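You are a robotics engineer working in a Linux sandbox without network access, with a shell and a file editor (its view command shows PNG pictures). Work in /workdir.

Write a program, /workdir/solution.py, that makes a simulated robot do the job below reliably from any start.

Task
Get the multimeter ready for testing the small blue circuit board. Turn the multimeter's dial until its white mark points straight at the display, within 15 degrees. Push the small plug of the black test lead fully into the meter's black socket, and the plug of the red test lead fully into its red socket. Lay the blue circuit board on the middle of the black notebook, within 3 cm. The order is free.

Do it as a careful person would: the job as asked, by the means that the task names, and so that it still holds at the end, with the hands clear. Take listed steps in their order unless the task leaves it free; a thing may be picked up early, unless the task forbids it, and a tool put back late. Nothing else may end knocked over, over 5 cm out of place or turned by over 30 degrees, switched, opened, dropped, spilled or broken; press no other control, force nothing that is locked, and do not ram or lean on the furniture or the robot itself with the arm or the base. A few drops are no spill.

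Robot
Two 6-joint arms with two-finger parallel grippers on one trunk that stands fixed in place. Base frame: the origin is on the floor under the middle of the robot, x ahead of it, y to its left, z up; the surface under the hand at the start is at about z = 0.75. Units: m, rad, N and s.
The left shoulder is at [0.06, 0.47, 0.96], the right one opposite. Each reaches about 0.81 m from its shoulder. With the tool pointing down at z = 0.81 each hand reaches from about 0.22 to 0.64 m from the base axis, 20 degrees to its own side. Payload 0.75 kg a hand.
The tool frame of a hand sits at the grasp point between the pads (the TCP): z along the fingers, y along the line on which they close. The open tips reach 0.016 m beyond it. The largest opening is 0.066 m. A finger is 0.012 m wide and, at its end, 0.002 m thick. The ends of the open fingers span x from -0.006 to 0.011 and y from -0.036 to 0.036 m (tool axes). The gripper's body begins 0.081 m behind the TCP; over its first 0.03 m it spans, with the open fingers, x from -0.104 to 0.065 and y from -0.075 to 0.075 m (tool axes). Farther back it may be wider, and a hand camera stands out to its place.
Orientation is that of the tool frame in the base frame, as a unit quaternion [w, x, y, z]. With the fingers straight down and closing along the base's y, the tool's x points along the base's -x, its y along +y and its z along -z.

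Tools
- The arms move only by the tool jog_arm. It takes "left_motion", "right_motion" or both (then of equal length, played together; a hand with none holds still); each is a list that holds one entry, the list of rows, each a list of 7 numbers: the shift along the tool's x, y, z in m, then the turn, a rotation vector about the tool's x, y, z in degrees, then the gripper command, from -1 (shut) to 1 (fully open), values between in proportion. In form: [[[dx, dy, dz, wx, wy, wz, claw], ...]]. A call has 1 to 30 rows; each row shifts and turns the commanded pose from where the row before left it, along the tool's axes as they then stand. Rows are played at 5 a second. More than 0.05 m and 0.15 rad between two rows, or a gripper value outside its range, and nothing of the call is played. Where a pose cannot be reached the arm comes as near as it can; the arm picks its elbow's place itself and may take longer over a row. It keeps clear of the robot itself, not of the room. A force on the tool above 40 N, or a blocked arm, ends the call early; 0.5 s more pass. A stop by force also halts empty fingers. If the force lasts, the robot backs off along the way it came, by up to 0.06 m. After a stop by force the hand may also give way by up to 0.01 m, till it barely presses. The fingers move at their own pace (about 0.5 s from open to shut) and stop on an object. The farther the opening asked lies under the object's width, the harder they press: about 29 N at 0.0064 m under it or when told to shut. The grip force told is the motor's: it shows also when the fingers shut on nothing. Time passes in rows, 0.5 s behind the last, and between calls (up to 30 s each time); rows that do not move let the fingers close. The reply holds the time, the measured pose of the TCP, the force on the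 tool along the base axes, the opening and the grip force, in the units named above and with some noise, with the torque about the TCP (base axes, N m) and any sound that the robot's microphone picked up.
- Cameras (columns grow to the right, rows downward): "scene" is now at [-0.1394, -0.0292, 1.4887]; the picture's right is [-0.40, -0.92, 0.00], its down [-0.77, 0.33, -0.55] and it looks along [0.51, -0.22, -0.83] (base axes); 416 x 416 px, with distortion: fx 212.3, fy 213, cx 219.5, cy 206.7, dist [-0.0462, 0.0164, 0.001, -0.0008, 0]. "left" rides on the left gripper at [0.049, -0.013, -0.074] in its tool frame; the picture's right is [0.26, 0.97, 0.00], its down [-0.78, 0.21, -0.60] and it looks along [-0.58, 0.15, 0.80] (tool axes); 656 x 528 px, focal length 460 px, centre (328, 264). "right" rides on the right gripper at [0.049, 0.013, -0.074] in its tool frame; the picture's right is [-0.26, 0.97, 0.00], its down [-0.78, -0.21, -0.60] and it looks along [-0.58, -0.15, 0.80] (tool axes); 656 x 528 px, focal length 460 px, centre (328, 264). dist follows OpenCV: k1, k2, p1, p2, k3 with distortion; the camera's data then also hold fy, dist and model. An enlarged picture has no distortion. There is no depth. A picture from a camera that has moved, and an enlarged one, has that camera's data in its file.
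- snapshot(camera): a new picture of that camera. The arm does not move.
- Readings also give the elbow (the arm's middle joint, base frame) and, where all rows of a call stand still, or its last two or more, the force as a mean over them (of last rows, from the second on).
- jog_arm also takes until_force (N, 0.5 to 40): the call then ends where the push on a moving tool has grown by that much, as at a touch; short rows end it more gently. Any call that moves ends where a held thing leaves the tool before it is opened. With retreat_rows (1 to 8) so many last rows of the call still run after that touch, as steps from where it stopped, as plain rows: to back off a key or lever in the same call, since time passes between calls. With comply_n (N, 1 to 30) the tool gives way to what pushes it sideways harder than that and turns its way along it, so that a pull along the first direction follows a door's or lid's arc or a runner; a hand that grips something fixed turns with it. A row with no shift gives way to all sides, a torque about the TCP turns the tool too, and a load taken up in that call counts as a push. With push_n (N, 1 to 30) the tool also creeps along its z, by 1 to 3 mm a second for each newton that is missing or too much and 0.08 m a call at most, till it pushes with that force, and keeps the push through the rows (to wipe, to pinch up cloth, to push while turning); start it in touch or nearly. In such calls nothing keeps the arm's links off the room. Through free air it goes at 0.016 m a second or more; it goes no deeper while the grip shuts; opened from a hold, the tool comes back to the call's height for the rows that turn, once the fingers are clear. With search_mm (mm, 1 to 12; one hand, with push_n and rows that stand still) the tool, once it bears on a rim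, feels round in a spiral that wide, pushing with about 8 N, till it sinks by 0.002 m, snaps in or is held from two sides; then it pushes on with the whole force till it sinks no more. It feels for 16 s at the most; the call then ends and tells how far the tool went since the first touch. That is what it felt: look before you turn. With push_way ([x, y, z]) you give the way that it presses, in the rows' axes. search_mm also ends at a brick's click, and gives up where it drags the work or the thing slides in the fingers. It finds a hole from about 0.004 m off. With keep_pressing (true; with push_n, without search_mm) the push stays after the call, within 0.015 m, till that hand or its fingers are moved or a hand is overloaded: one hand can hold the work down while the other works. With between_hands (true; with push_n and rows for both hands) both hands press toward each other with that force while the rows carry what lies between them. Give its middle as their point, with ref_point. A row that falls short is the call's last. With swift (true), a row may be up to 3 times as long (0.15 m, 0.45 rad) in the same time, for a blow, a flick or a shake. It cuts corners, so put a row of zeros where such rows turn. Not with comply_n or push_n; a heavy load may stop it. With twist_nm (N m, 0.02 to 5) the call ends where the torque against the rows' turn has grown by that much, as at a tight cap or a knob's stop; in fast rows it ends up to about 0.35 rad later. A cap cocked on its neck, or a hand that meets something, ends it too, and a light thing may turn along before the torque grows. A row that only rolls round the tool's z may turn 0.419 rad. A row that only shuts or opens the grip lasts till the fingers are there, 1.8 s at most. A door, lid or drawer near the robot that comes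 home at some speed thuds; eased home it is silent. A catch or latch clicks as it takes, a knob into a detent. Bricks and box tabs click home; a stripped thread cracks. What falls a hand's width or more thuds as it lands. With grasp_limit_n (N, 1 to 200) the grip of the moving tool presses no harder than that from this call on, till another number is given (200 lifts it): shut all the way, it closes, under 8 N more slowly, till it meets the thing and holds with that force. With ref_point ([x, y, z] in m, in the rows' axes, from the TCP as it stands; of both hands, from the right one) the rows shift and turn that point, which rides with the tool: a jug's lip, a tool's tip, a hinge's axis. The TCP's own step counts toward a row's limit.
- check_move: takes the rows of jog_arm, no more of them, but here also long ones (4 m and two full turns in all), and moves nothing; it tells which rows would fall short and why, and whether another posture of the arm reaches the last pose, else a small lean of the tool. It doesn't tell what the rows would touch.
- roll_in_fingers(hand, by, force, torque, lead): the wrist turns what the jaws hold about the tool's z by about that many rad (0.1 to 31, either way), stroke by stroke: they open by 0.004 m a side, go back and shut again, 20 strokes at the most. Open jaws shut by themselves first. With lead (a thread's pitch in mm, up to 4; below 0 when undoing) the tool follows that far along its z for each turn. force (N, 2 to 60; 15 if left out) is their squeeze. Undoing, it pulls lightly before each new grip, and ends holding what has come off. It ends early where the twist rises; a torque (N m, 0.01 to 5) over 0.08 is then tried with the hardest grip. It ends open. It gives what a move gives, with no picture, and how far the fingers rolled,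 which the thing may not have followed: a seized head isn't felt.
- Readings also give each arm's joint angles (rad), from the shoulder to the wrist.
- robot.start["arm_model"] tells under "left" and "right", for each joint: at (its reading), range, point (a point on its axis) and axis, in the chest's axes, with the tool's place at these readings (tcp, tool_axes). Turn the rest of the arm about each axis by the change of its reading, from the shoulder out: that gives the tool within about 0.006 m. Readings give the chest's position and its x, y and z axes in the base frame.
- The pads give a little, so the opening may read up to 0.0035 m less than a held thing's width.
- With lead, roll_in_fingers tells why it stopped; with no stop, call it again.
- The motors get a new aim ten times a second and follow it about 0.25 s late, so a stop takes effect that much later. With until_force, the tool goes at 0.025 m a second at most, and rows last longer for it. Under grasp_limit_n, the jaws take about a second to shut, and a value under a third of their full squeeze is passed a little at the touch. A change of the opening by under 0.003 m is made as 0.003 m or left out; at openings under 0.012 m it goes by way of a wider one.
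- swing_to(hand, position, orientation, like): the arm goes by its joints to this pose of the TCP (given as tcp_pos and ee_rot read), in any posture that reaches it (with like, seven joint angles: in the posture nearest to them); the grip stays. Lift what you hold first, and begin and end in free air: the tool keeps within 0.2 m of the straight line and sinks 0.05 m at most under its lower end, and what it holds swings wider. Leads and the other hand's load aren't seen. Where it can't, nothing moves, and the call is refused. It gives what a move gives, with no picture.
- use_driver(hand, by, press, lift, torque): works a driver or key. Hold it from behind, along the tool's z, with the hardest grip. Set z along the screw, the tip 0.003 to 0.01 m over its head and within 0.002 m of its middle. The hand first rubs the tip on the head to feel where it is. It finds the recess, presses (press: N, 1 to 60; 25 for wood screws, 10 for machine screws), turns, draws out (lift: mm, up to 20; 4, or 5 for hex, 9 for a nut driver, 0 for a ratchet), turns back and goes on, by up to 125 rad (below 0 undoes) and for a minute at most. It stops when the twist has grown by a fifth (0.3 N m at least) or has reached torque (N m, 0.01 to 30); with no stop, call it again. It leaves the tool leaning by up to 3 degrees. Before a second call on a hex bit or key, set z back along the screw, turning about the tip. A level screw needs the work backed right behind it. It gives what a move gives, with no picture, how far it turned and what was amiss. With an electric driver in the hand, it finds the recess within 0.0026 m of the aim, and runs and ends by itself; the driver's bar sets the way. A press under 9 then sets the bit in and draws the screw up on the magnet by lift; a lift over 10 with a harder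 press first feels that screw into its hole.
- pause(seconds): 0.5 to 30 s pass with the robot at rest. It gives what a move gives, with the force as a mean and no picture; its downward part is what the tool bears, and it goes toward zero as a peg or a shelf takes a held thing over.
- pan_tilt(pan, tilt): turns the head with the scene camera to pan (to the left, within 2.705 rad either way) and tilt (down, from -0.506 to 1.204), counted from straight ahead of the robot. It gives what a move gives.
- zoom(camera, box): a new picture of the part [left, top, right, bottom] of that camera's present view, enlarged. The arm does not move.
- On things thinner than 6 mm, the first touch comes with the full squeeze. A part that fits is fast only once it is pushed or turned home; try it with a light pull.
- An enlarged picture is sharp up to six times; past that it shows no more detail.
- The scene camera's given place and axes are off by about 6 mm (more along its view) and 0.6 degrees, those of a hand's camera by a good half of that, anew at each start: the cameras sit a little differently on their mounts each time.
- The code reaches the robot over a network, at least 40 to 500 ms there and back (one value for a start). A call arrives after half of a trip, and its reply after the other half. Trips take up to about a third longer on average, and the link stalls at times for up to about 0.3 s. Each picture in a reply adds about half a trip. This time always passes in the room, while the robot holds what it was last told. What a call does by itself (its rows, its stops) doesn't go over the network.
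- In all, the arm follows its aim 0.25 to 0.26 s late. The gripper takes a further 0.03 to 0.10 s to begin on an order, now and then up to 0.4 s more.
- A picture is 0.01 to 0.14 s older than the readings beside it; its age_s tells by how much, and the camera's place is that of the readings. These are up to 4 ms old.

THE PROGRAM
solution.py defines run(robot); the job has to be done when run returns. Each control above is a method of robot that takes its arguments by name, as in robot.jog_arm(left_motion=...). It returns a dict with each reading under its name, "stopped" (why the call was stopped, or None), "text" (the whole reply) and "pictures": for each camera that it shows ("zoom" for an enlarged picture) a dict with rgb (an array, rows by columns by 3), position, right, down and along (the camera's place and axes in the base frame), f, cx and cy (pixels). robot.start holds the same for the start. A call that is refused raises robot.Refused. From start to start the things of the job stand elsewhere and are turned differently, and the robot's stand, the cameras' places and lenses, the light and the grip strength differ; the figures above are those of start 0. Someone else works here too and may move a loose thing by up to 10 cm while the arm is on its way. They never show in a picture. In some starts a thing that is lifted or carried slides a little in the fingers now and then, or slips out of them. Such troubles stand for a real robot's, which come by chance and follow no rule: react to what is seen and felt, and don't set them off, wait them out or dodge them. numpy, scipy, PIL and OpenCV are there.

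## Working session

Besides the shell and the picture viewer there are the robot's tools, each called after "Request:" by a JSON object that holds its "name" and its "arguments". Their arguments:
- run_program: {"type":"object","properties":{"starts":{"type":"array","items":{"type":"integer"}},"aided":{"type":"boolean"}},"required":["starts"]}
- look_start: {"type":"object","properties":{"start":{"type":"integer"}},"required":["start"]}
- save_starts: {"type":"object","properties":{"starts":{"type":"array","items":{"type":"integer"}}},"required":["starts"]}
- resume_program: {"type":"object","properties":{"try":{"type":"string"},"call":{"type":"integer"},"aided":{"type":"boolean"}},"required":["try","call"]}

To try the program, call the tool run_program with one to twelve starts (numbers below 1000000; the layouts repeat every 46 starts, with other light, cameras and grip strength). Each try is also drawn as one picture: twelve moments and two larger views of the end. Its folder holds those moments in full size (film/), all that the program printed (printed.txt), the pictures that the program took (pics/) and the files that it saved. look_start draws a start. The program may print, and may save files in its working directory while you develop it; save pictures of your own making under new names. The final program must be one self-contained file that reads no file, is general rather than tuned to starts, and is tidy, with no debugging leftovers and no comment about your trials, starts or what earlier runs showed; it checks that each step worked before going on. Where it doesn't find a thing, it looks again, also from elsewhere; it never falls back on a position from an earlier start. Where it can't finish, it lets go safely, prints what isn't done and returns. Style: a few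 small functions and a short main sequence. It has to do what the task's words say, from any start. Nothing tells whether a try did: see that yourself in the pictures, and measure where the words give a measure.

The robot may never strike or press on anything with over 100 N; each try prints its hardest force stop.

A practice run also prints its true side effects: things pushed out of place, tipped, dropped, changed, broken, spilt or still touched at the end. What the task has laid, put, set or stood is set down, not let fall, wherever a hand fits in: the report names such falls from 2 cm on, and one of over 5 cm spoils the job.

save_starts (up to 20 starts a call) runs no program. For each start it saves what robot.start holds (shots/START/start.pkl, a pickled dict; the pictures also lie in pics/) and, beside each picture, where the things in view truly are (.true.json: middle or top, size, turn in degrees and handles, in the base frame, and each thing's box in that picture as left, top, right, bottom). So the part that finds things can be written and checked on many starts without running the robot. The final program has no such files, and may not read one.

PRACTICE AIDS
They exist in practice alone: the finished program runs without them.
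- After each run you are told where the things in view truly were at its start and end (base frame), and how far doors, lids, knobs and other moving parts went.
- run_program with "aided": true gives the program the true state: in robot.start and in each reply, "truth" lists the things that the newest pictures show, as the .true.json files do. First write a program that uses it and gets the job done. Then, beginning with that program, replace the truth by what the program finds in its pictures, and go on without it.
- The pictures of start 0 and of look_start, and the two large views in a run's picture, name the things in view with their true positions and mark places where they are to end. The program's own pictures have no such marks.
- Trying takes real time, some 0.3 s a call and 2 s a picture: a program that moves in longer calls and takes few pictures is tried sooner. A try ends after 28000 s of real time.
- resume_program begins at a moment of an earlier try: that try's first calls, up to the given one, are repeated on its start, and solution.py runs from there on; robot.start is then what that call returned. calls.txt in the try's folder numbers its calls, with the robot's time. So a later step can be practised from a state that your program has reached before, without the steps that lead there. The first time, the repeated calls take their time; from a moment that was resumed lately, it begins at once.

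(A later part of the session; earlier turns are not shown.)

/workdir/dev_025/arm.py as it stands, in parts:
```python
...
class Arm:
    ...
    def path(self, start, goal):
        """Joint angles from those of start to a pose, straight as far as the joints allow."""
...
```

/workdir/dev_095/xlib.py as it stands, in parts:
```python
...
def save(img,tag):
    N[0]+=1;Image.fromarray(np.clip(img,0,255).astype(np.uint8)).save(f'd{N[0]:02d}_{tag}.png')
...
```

Request:
{"name": "run_program", "arguments": {"starts": [330,366,286,287,288,289,290,291,292,293,294,295]}}

```text
start 330: the program ran to its end; ended at 480 s after 239 calls; force stops 0; side effects: none; picture: runs/096_start330/film.png
truly, at the start (base frame, m): range dial middle [0.352, 0.066, 0.78], turned to 45.0 degrees (shut 0.0, open 270.0); test lead plug middle [0.384, -0.009, 0.757], turned 13.0 degrees; multimeter middle [0.348, 0.067, 0.763], turned 82.0 degrees; salvaged circuit board middle [0.291, -0.024, 0.754], turned -119.0 degrees; notebook middle [0.574, 0.005, 0.756], turned 92.0 degrees; test probe middle [0.398, 0.29, 0.755], turned -90.0 degrees; test probe middle [0.342, -0.16, 0.755], turned -89.0 degrees; test lead middle [0.291, 0.249, 0.741]; spare circuit board middle [0.42, -0.14, 0.754], turned -90.0 degrees; small battery middle [0.511, 0.296, 0.759], turned -87.0 degrees; small battery middle [0.529, 0.238, 0.759], turned -78.0 degrees; test lead middle [0.26, 0.084, 0.752]; small battery middle [0.545, 0.295, 0.759], turned -91.0 degrees; case screw middle [0.552, 0.157, 0.756], turned 50.0 degrees; battery tray middle [0.56, 0.27, 0.758], turned -88.0 degrees; small battery middle [0.574, 0.239, 0.759], turned -98.0 degrees
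truly, at the end (base frame, m): range dial middle [0.354, 0.069, 0.78], turned to 135.0 degrees (shut 0.0, open 270.0); test lead plug middle [0.406, 0.071, 0.784], turned 112.0 degrees; multimeter middle [0.35, 0.07, 0.763], turned 82.0 degrees; test lead plug middle [0.384, 0.079, 0.784], turned -9.0 degrees; salvaged circuit board middle [0.567, 0.008, 0.767], turned -42.0 degrees; notebook middle [0.574, 0.005, 0.756], turned 92.0 degrees; steel parts dish middle [0.35, -0.38, 0.771], turned -90.0 degrees; test lead middle [0.32, 0.23, 0.757]; test probe middle [0.398, 0.29, 0.755], turned -90.0 degrees; test probe middle [0.34, -0.142, 0.755], turned -101.0 degrees; ruler middle [0.476, -0.26, 0.751], turned -90.0 degrees; test lead middle [0.318, 0.076, 0.769]; spare circuit board middle [0.42, -0.14, 0.754], turned -90.0 degrees; small battery middle [0.511, 0.296, 0.759], turned -87.0 degrees; power resistor middle [0.536, -0.308, 0.758], turned -84.0 degrees; small battery middle [0.529, 0.238, 0.759], turned -78.0 degrees
truly, parts that move: range dial turns from 0 (shut) to 270 (open) degrees: 45 at the start, 44.8 to 135 on the way, 135 at the end
All done.

start 366: the program ran to its end; ended at 525 s after 282 calls; force stops 0; side effects: none; picture: runs/096_start366/film.png
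truly, at the start (base frame, m): range dial middle [0.42, -0.037, 0.78], turned to 45.0 degrees (shut 0.0, open 270.0); multimeter middle [0.421, -0.041, 0.763], turned -168.0 degrees; salvaged circuit board middle [0.395, -0.294, 0.754], turned -13.0 degrees; notebook middle [0.613, -0.099, 0.756], turned 82.0 degrees; test lead middle [0.253, 0.017, 0.746]; test lead middle [0.352, 0.195, 0.752]; test probe middle [0.398, 0.19, 0.755], turned -90.0 degrees; small battery middle [0.529, 0.138, 0.759], turned -78.0 degrees; case screw middle [0.552, 0.057, 0.756], turned 50.0 degrees; small battery middle [0.511, 0.196, 0.759], turned -87.0 degrees; case screw middle [0.566, 0.047, 0.756], turned -50.0 degrees; screw tray middle [0.575, 0.05, 0.756], turned -94.0 degrees; case screw middle [0.579, 0.056, 0.756], turned 5.0 degrees; small battery middle [0.574, 0.139, 0.759], turned -98.0 degrees; small battery middle [0.545, 0.195, 0.759], turned -91.0 degrees; battery tray middle [0.56, 0.17, 0.758], turned -88.0 degrees
truly, at the end (base frame, m): range dial middle [0.416, -0.039, 0.78], turned to 135.0 degrees (shut 0.0, open 270.0); test lead plug middle [0.39, 0.009, 0.784], turned -74.0 degrees; multimeter middle [0.417, -0.043, 0.763], turned -166.0 degrees; test lead plug middle [0.394, -0.015, 0.784], turned 82.0 degrees; salvaged circuit board middle [0.608, -0.096, 0.767], turned 36.0 degrees; notebook middle [0.613, -0.099, 0.756], turned 82.0 degrees; test probe middle [0.341, -0.252, 0.755], turned -89.0 degrees; steel parts dish middle [0.35, -0.48, 0.771], turned -90.0 degrees; test lead middle [0.363, 0.18, 0.754]; spare circuit board middle [0.42, -0.24, 0.754], turned -90.0 degrees; test probe middle [0.398, 0.19, 0.755], turned -90.0 degrees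; ruler middle [0.476, -0.36, 0.751], turned -90.0 degrees; test lead middle [0.355, -0.049, 0.762]; small battery middle [0.511, 0.196, 0.759], turned -87.0 degrees; glass fuse middle [0.542, -0.303, 0.757], turned -98.0 degrees; small battery middle [0.545, 0.195, 0.759], turned -91.0 degrees
truly, parts that move: range dial turns from 0 (shut) to 270 (open) degrees: 45 at the start, 45 to 136.2 on the way, 135 at the end
Trouble: the blue board is not where it was seen.
All done.

start 286: the program ran to its end; ended at 473 s after 250 calls; force stops 0; side effects: none; picture: runs/096_start286/film.png
truly, at the start (base frame, m): range dial middle [0.432, -0.008, 0.78], turned to 45.0 degrees (shut 0.0, open 270.0); multimeter middle [0.428, -0.008, 0.763], turned 91.0 degrees; salvaged circuit board middle [0.356, -0.157, 0.754], turned -37.0 degrees; notebook middle [0.647, -0.083, 0.756], turned -91.0 degrees; test probe middle [0.342, -0.26, 0.755], turned -89.0 degrees; spare circuit board middle [0.42, -0.24, 0.754], turned -90.0 degrees; test lead middle [0.315, 0.203, 0.754]; test probe middle [0.398, 0.19, 0.755], turned -90.0 degrees; glass fuse middle [0.542, -0.303, 0.757], turned -98.0 degrees; ruler middle [0.476, -0.36, 0.751], turned -90.0 degrees; small battery middle [0.511, 0.196, 0.759], turned -87.0 degrees; blown fuse middle [0.582, -0.304, 0.757], turned -88.0 degrees; test lead middle [0.248, 0.033, 0.73]; small battery middle [0.529, 0.138, 0.759], turned -78.0 degrees; small battery middle [0.545, 0.195, 0.759], turned -91.0 degrees; glass fuse middle [0.622, -0.305, 0.757], turned -78.0 degrees
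truly, at the end (base frame, m): range dial middle [0.424, -0.002, 0.78], turned to 135.0 degrees (shut 0.0, open 270.0); test lead plug middle [0.475, 0.017, 0.784], turned -121.0 degrees; multimeter middle [0.42, -0.002, 0.763], turned 90.0 degrees; test lead plug middle [0.453, 0.014, 0.784], turned -15.0 degrees; salvaged circuit board middle [0.633, -0.091, 0.767], turned -55.0 degrees; notebook middle [0.645, -0.084, 0.756], turned -91.0 degrees; test probe middle [0.341, -0.26, 0.755], turned -85.0 degrees; steel parts dish middle [0.35, -0.48, 0.771], turned -90.0 degrees; test lead middle [0.362, 0.176, 0.758]; test probe middle [0.398, 0.19, 0.755], turned -90.0 degrees; spare circuit board middle [0.42, -0.24, 0.754], turned -90.0 degrees; ruler middle [0.476, -0.36, 0.751], turned -90.0 degrees; small battery middle [0.511, 0.196, 0.759], turned -87.0 degrees; glass fuse middle [0.542, -0.303, 0.757], turned -98.0 degrees; power resistor middle [0.536, -0.408, 0.758], turned -84.0 degrees; small battery middle [0.545, 0.195, 0.759], turned -91.0 degrees
truly, parts that move: range dial turns from 0 (shut) to 270 (open) degrees: 45 at the start, 44.9 to 135.5 on the way, 135 at the end
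All done.

start 287: the simulator could not run this start; take another

start 288: the program ran to its end; ended at 422 s after 222 calls; force stops 0; side effects: none; picture: runs/096_start288/film.png
truly, at the start (base frame, m): range dial middle [0.442, -0.011, 0.78], turned to 45.0 degrees (shut 0.0, open 270.0); test lead plug middle [0.391, -0.122, 0.757], turned 53.0 degrees; multimeter middle [0.442, -0.007, 0.763], turned -1.0 degrees; salvaged circuit board middle [0.435, -0.119, 0.754], turned 0.0 degrees; notebook middle [0.64, -0.118, 0.756], turned 94.0 degrees; test probe middle [0.402, 0.19, 0.755], turned -90.0 degrees; test lead middle [0.351, 0.17, 0.752]; small battery middle [0.511, 0.196, 0.759], turned -87.0 degrees; small battery middle [0.529, 0.138, 0.759], turned -78.0 degrees; small battery middle [0.545, 0.195, 0.759], turned -91.0 degrees; test lead middle [0.323, -0.005, 0.753]; battery tray middle [0.56, 0.17, 0.758], turned -88.0 degrees; case screw middle [0.552, 0.057, 0.756], turned 50.0 degrees; small battery middle [0.574, 0.139, 0.759], turned -98.0 degrees; small battery middle [0.579, 0.195, 0.759], turned -95.0 degrees; case screw middle [0.579, 0.056, 0.756], turned 5.0 degrees
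truly, at the end (base frame, m): range dial middle [0.437, -0.019, 0.78], turned to 135.0 degrees (shut 0.0, open 270.0); test lead plug middle [0.448, -0.072, 0.784], turned 63.0 degrees; multimeter middle [0.437, -0.015, 0.763], turned -1.0 degrees; test lead plug middle [0.447, -0.048, 0.784], turned -59.0 degrees; salvaged circuit board middle [0.638, -0.11, 0.767], turned 32.0 degrees; notebook middle [0.64, -0.118, 0.756], turned 94.0 degrees; test probe middle [0.342, -0.26, 0.755], turned -90.0 degrees; steel parts dish middle [0.35, -0.48, 0.771], turned -90.0 degrees; test lead middle [0.367, 0.165, 0.756]; spare circuit board middle [0.42, -0.24, 0.754], turned -90.0 degrees; test probe middle [0.402, 0.19, 0.755], turned -90.0 degrees; ruler middle [0.476, -0.36, 0.751], turned -90.0 degrees; small battery middle [0.511, 0.196, 0.759], turned -87.0 degrees; glass fuse middle [0.542, -0.303, 0.757], turned -98.0 degrees; power resistor middle [0.536, -0.408, 0.758], turned -84.0 degrees; small battery middle [0.545, 0.195, 0.759], turned -91.0 degrees
truly, parts that move: range dial turns from 0 (shut) to 270 (open) degrees: 45 at the start, 44.3 to 137 on the way, 135 at the end
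All done.

start 289: the program ran to its end; ended at 388 s after 220 calls; force stops 0; side effects: none; picture: runs/096_start289/film.png
truly, at the start (base frame, m): range dial middle [0.417, -0.006, 0.78], turned to 45.0 degrees (shut 0.0, open 270.0); multimeter middle [0.416, -0.002, 0.763], turned 12.0 degrees; test lead plug middle [0.34, 0.116, 0.757], turned -165.0 degrees; salvaged circuit board middle [0.401, -0.131, 0.754], turned 86.0 degrees; notebook middle [0.626, -0.076, 0.756], turned 14.0 degrees; test probe middle [0.34, -0.21, 0.756], turned -90.0 degrees; spare circuit board middle [0.42, -0.19, 0.754], turned -90.0 degrees; ruler middle [0.476, -0.31, 0.751], turned -90.0 degrees; test probe middle [0.398, 0.24, 0.755], turned -90.0 degrees; test lead middle [0.417, 0.245, 0.753]; glass fuse middle [0.542, -0.253, 0.757], turned -98.0 degrees; steel parts dish middle [0.35, -0.43, 0.771], turned -90.0 degrees; small battery middle [0.529, 0.188, 0.759], turned -78.0 degrees; power resistor middle [0.536, -0.358, 0.758], turned -84.0 degrees; blown fuse middle [0.582, -0.254, 0.757], turned -88.0 degrees; case screw middle [0.552, 0.107, 0.756], turned 50.0 degrees
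truly, at the end (base frame, m): range dial middle [0.414, -0.005, 0.78], turned to 135.0 degrees (shut 0.0, open 270.0); test lead plug middle [0.433, -0.054, 0.784], turned 41.0 degrees; multimeter middle [0.414, -0.002, 0.763], turned 11.0 degrees; test lead plug middle [0.432, -0.031, 0.784], turned -68.0 degrees; salvaged circuit board middle [0.615, -0.078, 0.767], turned 35.0 degrees; notebook middle [0.625, -0.077, 0.756], turned 14.0 degrees; steel parts dish middle [0.35, -0.43, 0.771], turned -90.0 degrees; test probe middle [0.339, -0.209, 0.756], turned -86.0 degrees; test probe middle [0.398, 0.24, 0.755], turned -90.0 degrees; test lead middle [0.424, 0.231, 0.756]; spare circuit board middle [0.42, -0.19, 0.754], turned -90.0 degrees; ruler middle [0.476, -0.31, 0.751], turned -90.0 degrees; small battery middle [0.511, 0.246, 0.759], turned -87.0 degrees; power resistor middle [0.536, -0.358, 0.758], turned -84.0 degrees; test lead middle [0.25, -0.057, 0.719]; glass fuse middle [0.542, -0.253, 0.757], turned -98.0 degrees
truly, parts that move: range dial turns from 0 (shut) to 270 (open) degrees: 45 at the start, 45 to 135.4 on the way, 135 at the end
All done.

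start 290: the program ran to its end; ended at 406 s after 243 calls; force stops 0; side effects: none; picture: runs/096_start290/film.png
truly, at the start (base frame, m): range dial middle [0.351, 0.092, 0.78], turned to 45.0 degrees (shut 0.0, open 270.0); multimeter middle [0.351, 0.096, 0.763], turned 7.0 degrees; salvaged circuit board middle [0.249, -0.098, 0.754], turned -24.0 degrees; notebook middle [0.583, -0.069, 0.756], turned -91.0 degrees; test probe middle [0.292, -0.21, 0.755], turned -90.0 degrees; spare circuit board middle [0.37, -0.19, 0.754], turned -90.0 degrees; test lead middle [0.287, 0.109, 0.752]; glass fuse middle [0.492, -0.253, 0.757], turned -98.0 degrees; ruler middle [0.426, -0.31, 0.751], turned -90.0 degrees; blown fuse middle [0.532, -0.254, 0.757], turned -88.0 degrees; test probe middle [0.351, 0.24, 0.756], turned -90.0 degrees; test lead middle [0.196, 0.033, 0.718]; glass fuse middle [0.572, -0.255, 0.757], turned -78.0 degrees; parts tray middle [0.535, -0.32, 0.758], turned -92.0 degrees; small battery middle [0.479, 0.188, 0.759], turned -78.0 degrees; steel parts dish middle [0.3, -0.43, 0.771], turned -90.0 degrees
truly, at the end (base frame, m): range dial middle [0.351, 0.096, 0.78], turned to 135.0 degrees (shut 0.0, open 270.0); test lead plug middle [0.366, 0.048, 0.784], turned 22.0 degrees; multimeter middle [0.35, 0.1, 0.763], turned 8.0 degrees; test lead plug middle [0.368, 0.07, 0.784], turned -79.0 degrees; salvaged circuit board middle [0.587, -0.063, 0.767], turned -144.0 degrees; notebook middle [0.582, -0.07, 0.756], turned -90.0 degrees; steel parts dish middle [0.3, -0.43, 0.771], turned -90.0 degrees; test probe middle [0.351, 0.24, 0.756], turned -90.0 degrees; test probe middle [0.29, -0.2, 0.755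], turned -88.0 degrees; test lead middle [0.288, 0.14, 0.757]; spare circuit board middle [0.37, -0.19, 0.754], turned -90.0 degrees; ruler middle [0.426, -0.31, 0.751], turned -90.0 degrees; small battery middle [0.461, 0.246, 0.759], turned -87.0 degrees; power resistor middle [0.486, -0.358, 0.758], turned -84.0 degrees; glass fuse middle [0.492, -0.253, 0.757], turned -98.0 degrees; small battery middle [0.495, 0.245, 0.759], turned -91.0 degrees
truly, parts that move: range dial turns from 0 (shut) to 270 (open) degrees: 45 at the start, 45 to 135.1 on the way, 135 at the end
All done.

start 291: the program ran to its end; ended at 370 s after 213 calls; force stops 0; side effects: none; picture: runs/096_start291/film.png
truly, at the start (base frame, m): range dial middle [0.39, 0.098, 0.78], turned to 45.0 degrees (shut 0.0, open 270.0); test lead plug middle [0.39, -0.032, 0.757], turned -31.0 degrees; multimeter middle [0.391, 0.094, 0.763], turned -172.0 degrees; salvaged circuit board middle [0.401, -0.128, 0.754], turned 135.0 degrees; notebook middle [0.619, -0.065, 0.756], turned 1.0 degrees; test lead middle [0.345, 0.168, 0.755]; test probe middle [0.402, 0.24, 0.755], turned -90.0 degrees; test lead middle [0.249, 0.016, 0.723]; test probe middle [0.342, -0.21, 0.755], turned -89.0 degrees; small battery middle [0.529, 0.188, 0.759], turned -78.0 degrees; case screw middle [0.552, 0.107, 0.756], turned 50.0 degrees; small battery middle [0.511, 0.246, 0.759], turned -87.0 degrees; spare circuit board middle [0.42, -0.19, 0.754], turned -90.0 degrees; case screw middle [0.566, 0.097, 0.756], turned -50.0 degrees; screw tray middle [0.575, 0.1, 0.756], turned -94.0 degrees; case screw middle [0.579, 0.106, 0.756], turned 5.0 degrees
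truly, at the end (base frame, m): range dial middle [0.388, 0.101, 0.78], turned to 135.0 degrees (shut 0.0, open 270.0); test lead plug middle [0.363, 0.151, 0.784], turned -65.0 degrees; multimeter middle [0.388, 0.097, 0.763], turned -170.0 degrees; test lead plug middle [0.368, 0.127, 0.784], turned 86.0 degrees; salvaged circuit board middle [0.613, -0.066, 0.767], turned 125.0 degrees; notebook middle [0.619, -0.065, 0.756], turned 1.0 degrees; steel parts dish middle [0.35, -0.43, 0.771], turned -90.0 degrees; test lead middle [0.331, 0.19, 0.755]; test probe middle [0.342, -0.21, 0.755], turned -89.0 degrees; test probe middle [0.402, 0.24, 0.755], turned -90.0 degrees; spare circuit board middle [0.42, -0.19, 0.754], turned -90.0 degrees; ruler middle [0.476, -0.31, 0.751], turned -90.0 degrees; small battery middle [0.511, 0.246, 0.759], turned -87.0 degrees; power resistor middle [0.536, -0.358, 0.758], turned -84.0 degrees; test lead middle [0.25, 0.036, 0.724]; small battery middle [0.545, 0.245, 0.759], turned -91.0 degrees
truly, parts that move: range dial turns from 0 (shut) to 270 (open) degrees: 45 at the start, 44.5 to 135.6 on the way, 135 at the end
All done.

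start 292: the program ran to its end; ended at 488 s after 243 calls; force stops 0; side effects: none; picture: runs/096_start292/film.png
truly, at the start (base frame, m): range dial middle [0.456, 0.066, 0.78], turned to 45.0 degrees (shut 0.0, open 270.0); test lead plug middle [0.266, -0.058, 0.758], turned 143.0 degrees; multimeter middle [0.457, 0.07, 0.763], turned -21.0 degrees; test lead plug middle [0.36, 0.056, 0.757], turned 179.0 degrees; salvaged circuit board middle [0.448, -0.077, 0.754], turned 137.0 degrees; notebook middle [0.632, -0.077, 0.756], turned -1.0 degrees; test probe middle [0.391, -0.21, 0.756], turned -90.0 degrees; test lead middle [0.413, 0.198, 0.759]; spare circuit board middle [0.47, -0.19, 0.754], turned -90.0 degrees; test lead middle [0.272, -0.046, 0.681]; test probe middle [0.452, 0.24, 0.755], turned -90.0 degrees
truly, at the end (base frame, m): range dial middle [0.453, 0.07, 0.78], turned to 135.0 degrees (shut 0.0, open 270.0); test lead plug middle [0.448, 0.015, 0.784], turned 58.0 degrees; multimeter middle [0.455, 0.074, 0.763], turned -19.0 degrees; test lead plug middle [0.451, 0.037, 0.784], turned -38.0 degrees; salvaged circuit board middle [0.622, -0.081, 0.767], turned 123.0 degrees; notebook middle [0.632, -0.077, 0.756], turned -1.0 degrees; steel parts dish middle [0.4, -0.43, 0.771], turned -90.0 degrees; test probe middle [0.392, -0.21, 0.756], turned -89.0 degrees; test lead middle [0.421, 0.203, 0.763]; test probe middle [0.452, 0.24, 0.755], turned -90.0 degrees; spare circuit board middle [0.47, -0.19, 0.754], turned -90.0 degrees; ruler middle [0.526, -0.31, 0.751], turned -90.0 degrees; test lead middle [0.298, -0.041, 0.716]; small battery middle [0.561, 0.246, 0.759], turned -87.0 degrees; glass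 fuse middle [0.592, -0.252, 0.757], turned -98.0 degrees; small battery middle [0.595, 0.245, 0.759], turned -91.0 degrees
truly, parts that move: range dial turns from 0 (shut) to 270 (open) degrees: 45 at the start, 44.6 to 135 on the way, 135 at the end
All done.

start 293: the program ran to its end; ended at 537 s after 247 calls; force stops 0; side effects: none; picture: runs/096_start293/film.png
truly, at the start (base frame, m): range dial middle [0.376, -0.046, 0.78], turned to 45.0 degrees (shut 0.0, open 270.0); multimeter middle [0.377, -0.042, 0.763], turned -12.0 degrees; salvaged circuit board middle [0.385, -0.175, 0.754], turned -126.0 degrees; notebook middle [0.603, -0.114, 0.756], turned 174.0 degrees; test lead middle [0.242, 0.12, 0.748]; test probe middle [0.348, 0.19, 0.755], turned -91.0 degrees; small battery middle [0.479, 0.138, 0.759], turned -78.0 degrees; case screw middle [0.502, 0.057, 0.756], turned 50.0 degrees; case screw middle [0.516, 0.047, 0.756], turned -50.0 degrees; small battery middle [0.461, 0.196, 0.759], turned -87.0 degrees; screw tray middle [0.525, 0.05, 0.756], turned -94.0 degrees; case screw middle [0.529, 0.056, 0.756], turned 5.0 degrees; small battery middle [0.524, 0.139, 0.759], turned -98.0 degrees; case screw middle [0.543, 0.044, 0.756], turned -10.0 degrees; small battery middle [0.495, 0.195, 0.759], turned -91.0 degrees; battery tray middle [0.51, 0.17, 0.758], turned -88.0 degrees
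truly, at the end (base frame, m): range dial middle [0.375, -0.048, 0.78], turned to 135.0 degrees (shut 0.0, open 270.0); test lead plug middle [0.376, -0.103, 0.784], turned 62.0 degrees; multimeter middle [0.375, -0.044, 0.763], turned -12.0 degrees; test lead plug middle [0.377, -0.08, 0.784], turned -42.0 degrees; salvaged circuit board middle [0.596, -0.108, 0.767], turned -145.0 degrees; notebook middle [0.603, -0.114, 0.756], turned 174.0 degrees; test probe middle [0.293, -0.26, 0.755], turned -93.0 degrees; spare circuit board middle [0.37, -0.24, 0.754], turned -90.0 degrees; steel parts dish middle [0.3, -0.48, 0.771], turned -90.0 degrees; test probe middle [0.348, 0.19, 0.755], turned -91.0 degrees; ruler middle [0.426, -0.36, 0.751], turned -90.0 degrees; test lead middle [0.274, 0.094, 0.755]; glass fuse middle [0.492, -0.303, 0.757], turned -98.0 degrees; small battery middle [0.461, 0.196, 0.759], turned -87.0 degrees; power resistor middle [0.486, -0.408, 0.758], turned -84.0 degrees; test lead middle [0.207, -0.089, 0.733]
truly, parts that move: range dial turns from 0 (shut) to 270 (open) degrees: 45 at the start, 44.1 to 135 on the way, 135 at the end; computer power button slides from 0 (shut) to 2 (open) mm: -0 at the start, -0 to -0 on the way, -0 at the end
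All done.

start 294: the program ran to its end; ended at 375 s after 221 calls; force stops 0; side effects: none; picture: runs/096_start294/film.png
truly, at the start (base frame, m): range dial middle [0.363, 0.082, 0.78], turned to 45.0 degrees (shut 0.0, open 270.0); multimeter middle [0.361, 0.085, 0.763], turned 33.0 degrees; salvaged circuit board middle [0.377, -0.037, 0.754], turned -62.0 degrees; notebook middle [0.579, -0.075, 0.756], turned 91.0 degrees; test lead middle [0.327, 0.288, 0.758]; test probe middle [0.352, 0.29, 0.755], turned -90.0 degrees; small battery middle [0.479, 0.238, 0.759], turned -78.0 degrees; small battery middle [0.461, 0.296, 0.759], turned -87.0 degrees; case screw middle [0.502, 0.157, 0.756], turned 50.0 degrees; small battery middle [0.495, 0.295, 0.759], turned -91.0 degrees; small battery middle [0.524, 0.239, 0.759], turned -98.0 degrees; spare circuit board middle [0.37, -0.14, 0.754], turned -90.0 degrees; battery tray middle [0.51, 0.27, 0.758], turned -88.0 degrees; case screw middle [0.516, 0.147, 0.756], turned -50.0 degrees; test probe middle [0.291, -0.16, 0.756], turned -90.0 degrees; case screw middle [0.529, 0.156, 0.756], turned 5.0 degrees
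truly, at the end (base frame, m): range dial middle [0.362, 0.083, 0.78], turned to 135.0 degrees (shut 0.0, open 270.0); test lead plug middle [0.399, 0.045, 0.784], turned 78.0 degrees; multimeter middle [0.36, 0.087, 0.763], turned 34.0 degrees; test lead plug middle [0.39, 0.068, 0.784], turned -60.0 degrees; salvaged circuit board middle [0.576, -0.071, 0.767], turned -52.0 degrees; notebook middle [0.578, -0.076, 0.756], turned 92.0 degrees; steel parts dish middle [0.3, -0.38, 0.771], turned -90.0 degrees; test lead middle [0.337, 0.282, 0.76]; test probe middle [0.352, 0.29, 0.755], turned -90.0 degrees; test probe middle [0.292, -0.16, 0.756], turned -90.0 degrees; ruler middle [0.426, -0.26, 0.751], turned -90.0 degrees; spare circuit board middle [0.37, -0.14, 0.754], turned -90.0 degrees; power resistor middle [0.486, -0.308, 0.758], turned -84.0 degrees; small battery middle [0.479, 0.238, 0.759], turned -78.0 degrees; battery tray middle [0.51, 0.27, 0.758], turned -88.0 degrees; precision screwdriver middle [0.523, -0.422, 0.756], turned -6.0 degrees
truly, parts that move: range dial turns from 0 (shut) to 270 (open) degrees: 45 at the start, 44.5 to 135 on the way, 135 at the end
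All done.

start 295: the program ran to its end; ended at 467 s after 266 calls; force stops 0; side effects: none; picture: runs/096_start295/film.png
truly, at the start (base frame, m): range dial middle [0.36, 0.087, 0.78], turned to 45.0 degrees (shut 0.0, open 270.0); multimeter middle [0.359, 0.083, 0.763], turned 162.0 degrees; test lead plug middle [0.383, 0.192, 0.757], turned 154.0 degrees; salvaged circuit board middle [0.358, -0.103, 0.754], turned 160.0 degrees; notebook middle [0.593, -0.118, 0.756], turned -86.0 degrees; test lead middle [0.369, 0.25, 0.757]; test probe middle [0.348, 0.24, 0.755], turned -91.0 degrees; small battery middle [0.479, 0.188, 0.759], turned -78.0 degrees; test probe middle [0.291, -0.21, 0.756], turned -90.0 degrees; spare circuit board middle [0.37, -0.19, 0.754], turned -90.0 degrees; case screw middle [0.502, 0.108, 0.756], turned 50.0 degrees; small battery middle [0.461, 0.246, 0.759], turned -87.0 degrees; case screw middle [0.516, 0.097, 0.756], turned -50.0 degrees; case screw middle [0.529, 0.106, 0.756], turned 5.0 degrees; screw tray middle [0.525, 0.1, 0.756], turned -94.0 degrees; small battery middle [0.524, 0.189, 0.759], turned -98.0 degrees
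truly, at the end (base frame, m): range dial middle [0.359, 0.091, 0.78], turned to 135.0 degrees (shut 0.0, open 270.0); test lead plug middle [0.364, 0.146, 0.784], turned -119.0 degrees; multimeter middle [0.358, 0.087, 0.763], turned 162.0 degrees; test lead plug middle [0.361, 0.125, 0.784], turned 150.0 degrees; salvaged circuit board middle [0.589, -0.117, 0.767], turned 123.0 degrees; notebook middle [0.593, -0.118, 0.756], turned -86.0 degrees; steel parts dish middle [0.3, -0.43, 0.771], turned -90.0 degrees; test probe middle [0.348, 0.24, 0.755], turned -90.0 degrees; test probe middle [0.291, -0.21, 0.756], turned -90.0 degrees; test lead middle [0.37, 0.232, 0.761]; ruler middle [0.426, -0.31, 0.751], turned -90.0 degrees; spare circuit board middle [0.37, -0.19, 0.754], turned -90.0 degrees; small battery middle [0.461, 0.246, 0.759], turned -87.0 degrees; power resistor middle [0.486, -0.358, 0.758], turned -84.0 degrees; glass fuse middle [0.492, -0.252, 0.757], turned -98.0 degrees; small battery middle [0.495, 0.245, 0.759], turned -91.0 degrees
truly, parts that move: range dial turns from 0 (shut) to 270 (open) degrees: 45 at the start, 44.9 to 135 on the way, 135 at the end
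All done.
```

```bash
cd /workdir && ls -la runs/096_start287 2>&1 | head; tail -3 runs/096_start287/calls.txt 2>/dev/null; cat runs/096_start287/printed.txt 2>/dev/null; python3 - <<'E'
import glob,os,json
from PIL import Image,ImageDraw
runs=[r for r in sorted(glob.glob('runs/096_*')) if os.path.exists(r+'/film.png')]
M=Image.new('RGB',(4*410,3*330))
for i,r in enumerate(runs):
    P=[p for p in sorted(glob.glob(r+'/pics/*.png')) if p.endswith(('left.png','right.png'))]
    im=Image.open(P[-1]).convert('RGB').resize((410,330));ImageDraw.Draw(im).text((5,5),r[9:],fill=(255,255,0));M.paste(im,(i%4*410,i//4*330))
M.save('pics/m.png')
E
```

```text
ls: cannot access 'runs/096_start287': No such file or directory
```

View /workdir/pics/m.png

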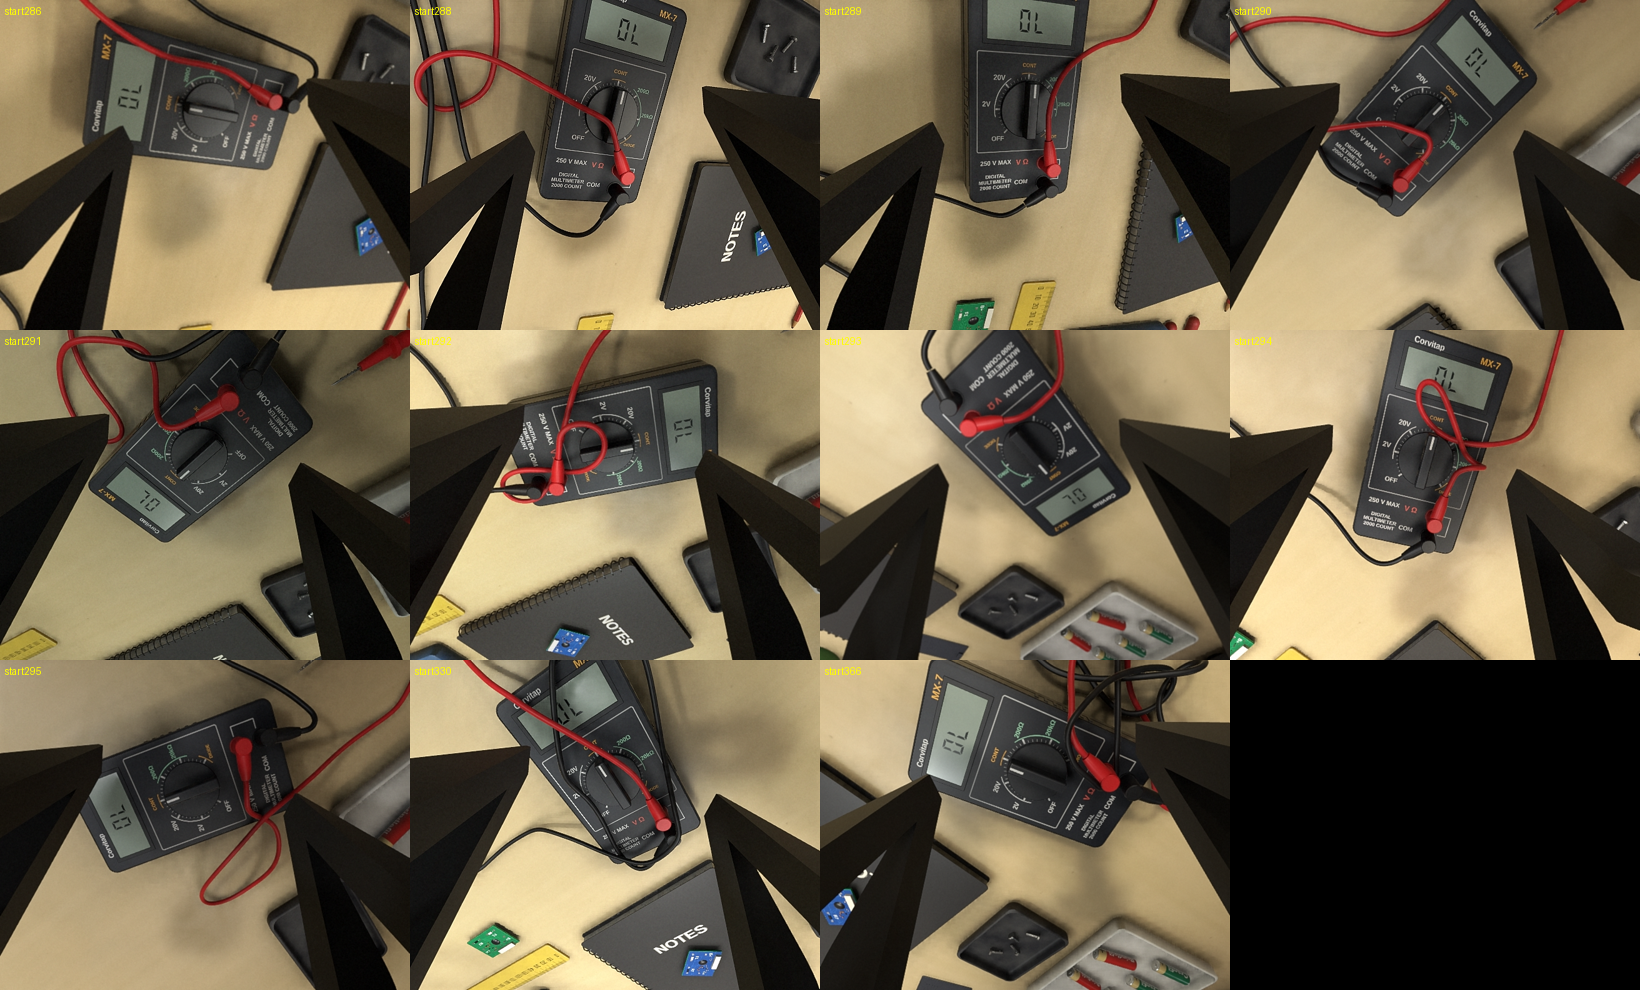

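```bash
cd /workdir && cmp solution.py final_solution.py && echo same && python -m py_compile solution.py && echo compiles && wc -l solution.py && grep -nE "open\(|pickle|truth|imwrite|imread|np\.save|np\.load|TODO|debug" solution.py | head; ls | head -50
```

```text
same
compiles
1841 solution.py
__pycache__
a1.py
a10.py
a11.py
a12.py
a13.py
a14.py
a15.py
a16.py
a17.py
a18.py
a19.py
a2.py
a20.py
a21.py
a22.py
a23.py
a24.py
a25.py
a3.py
a30.py
a31.py
a32.py
a33.py
a34.py
a35.py
a36.py
a37.py
a38.py
a39.py
a4.py
a40.py
a41.py
a42.py
a43.py
a44.py
a45.py
a46.py
a47.py
a48.py
a5.py
a50.py
a51.py
a52.py
a53.py
a6.py
a60.py
a61.py
a62.py
a63.py
```

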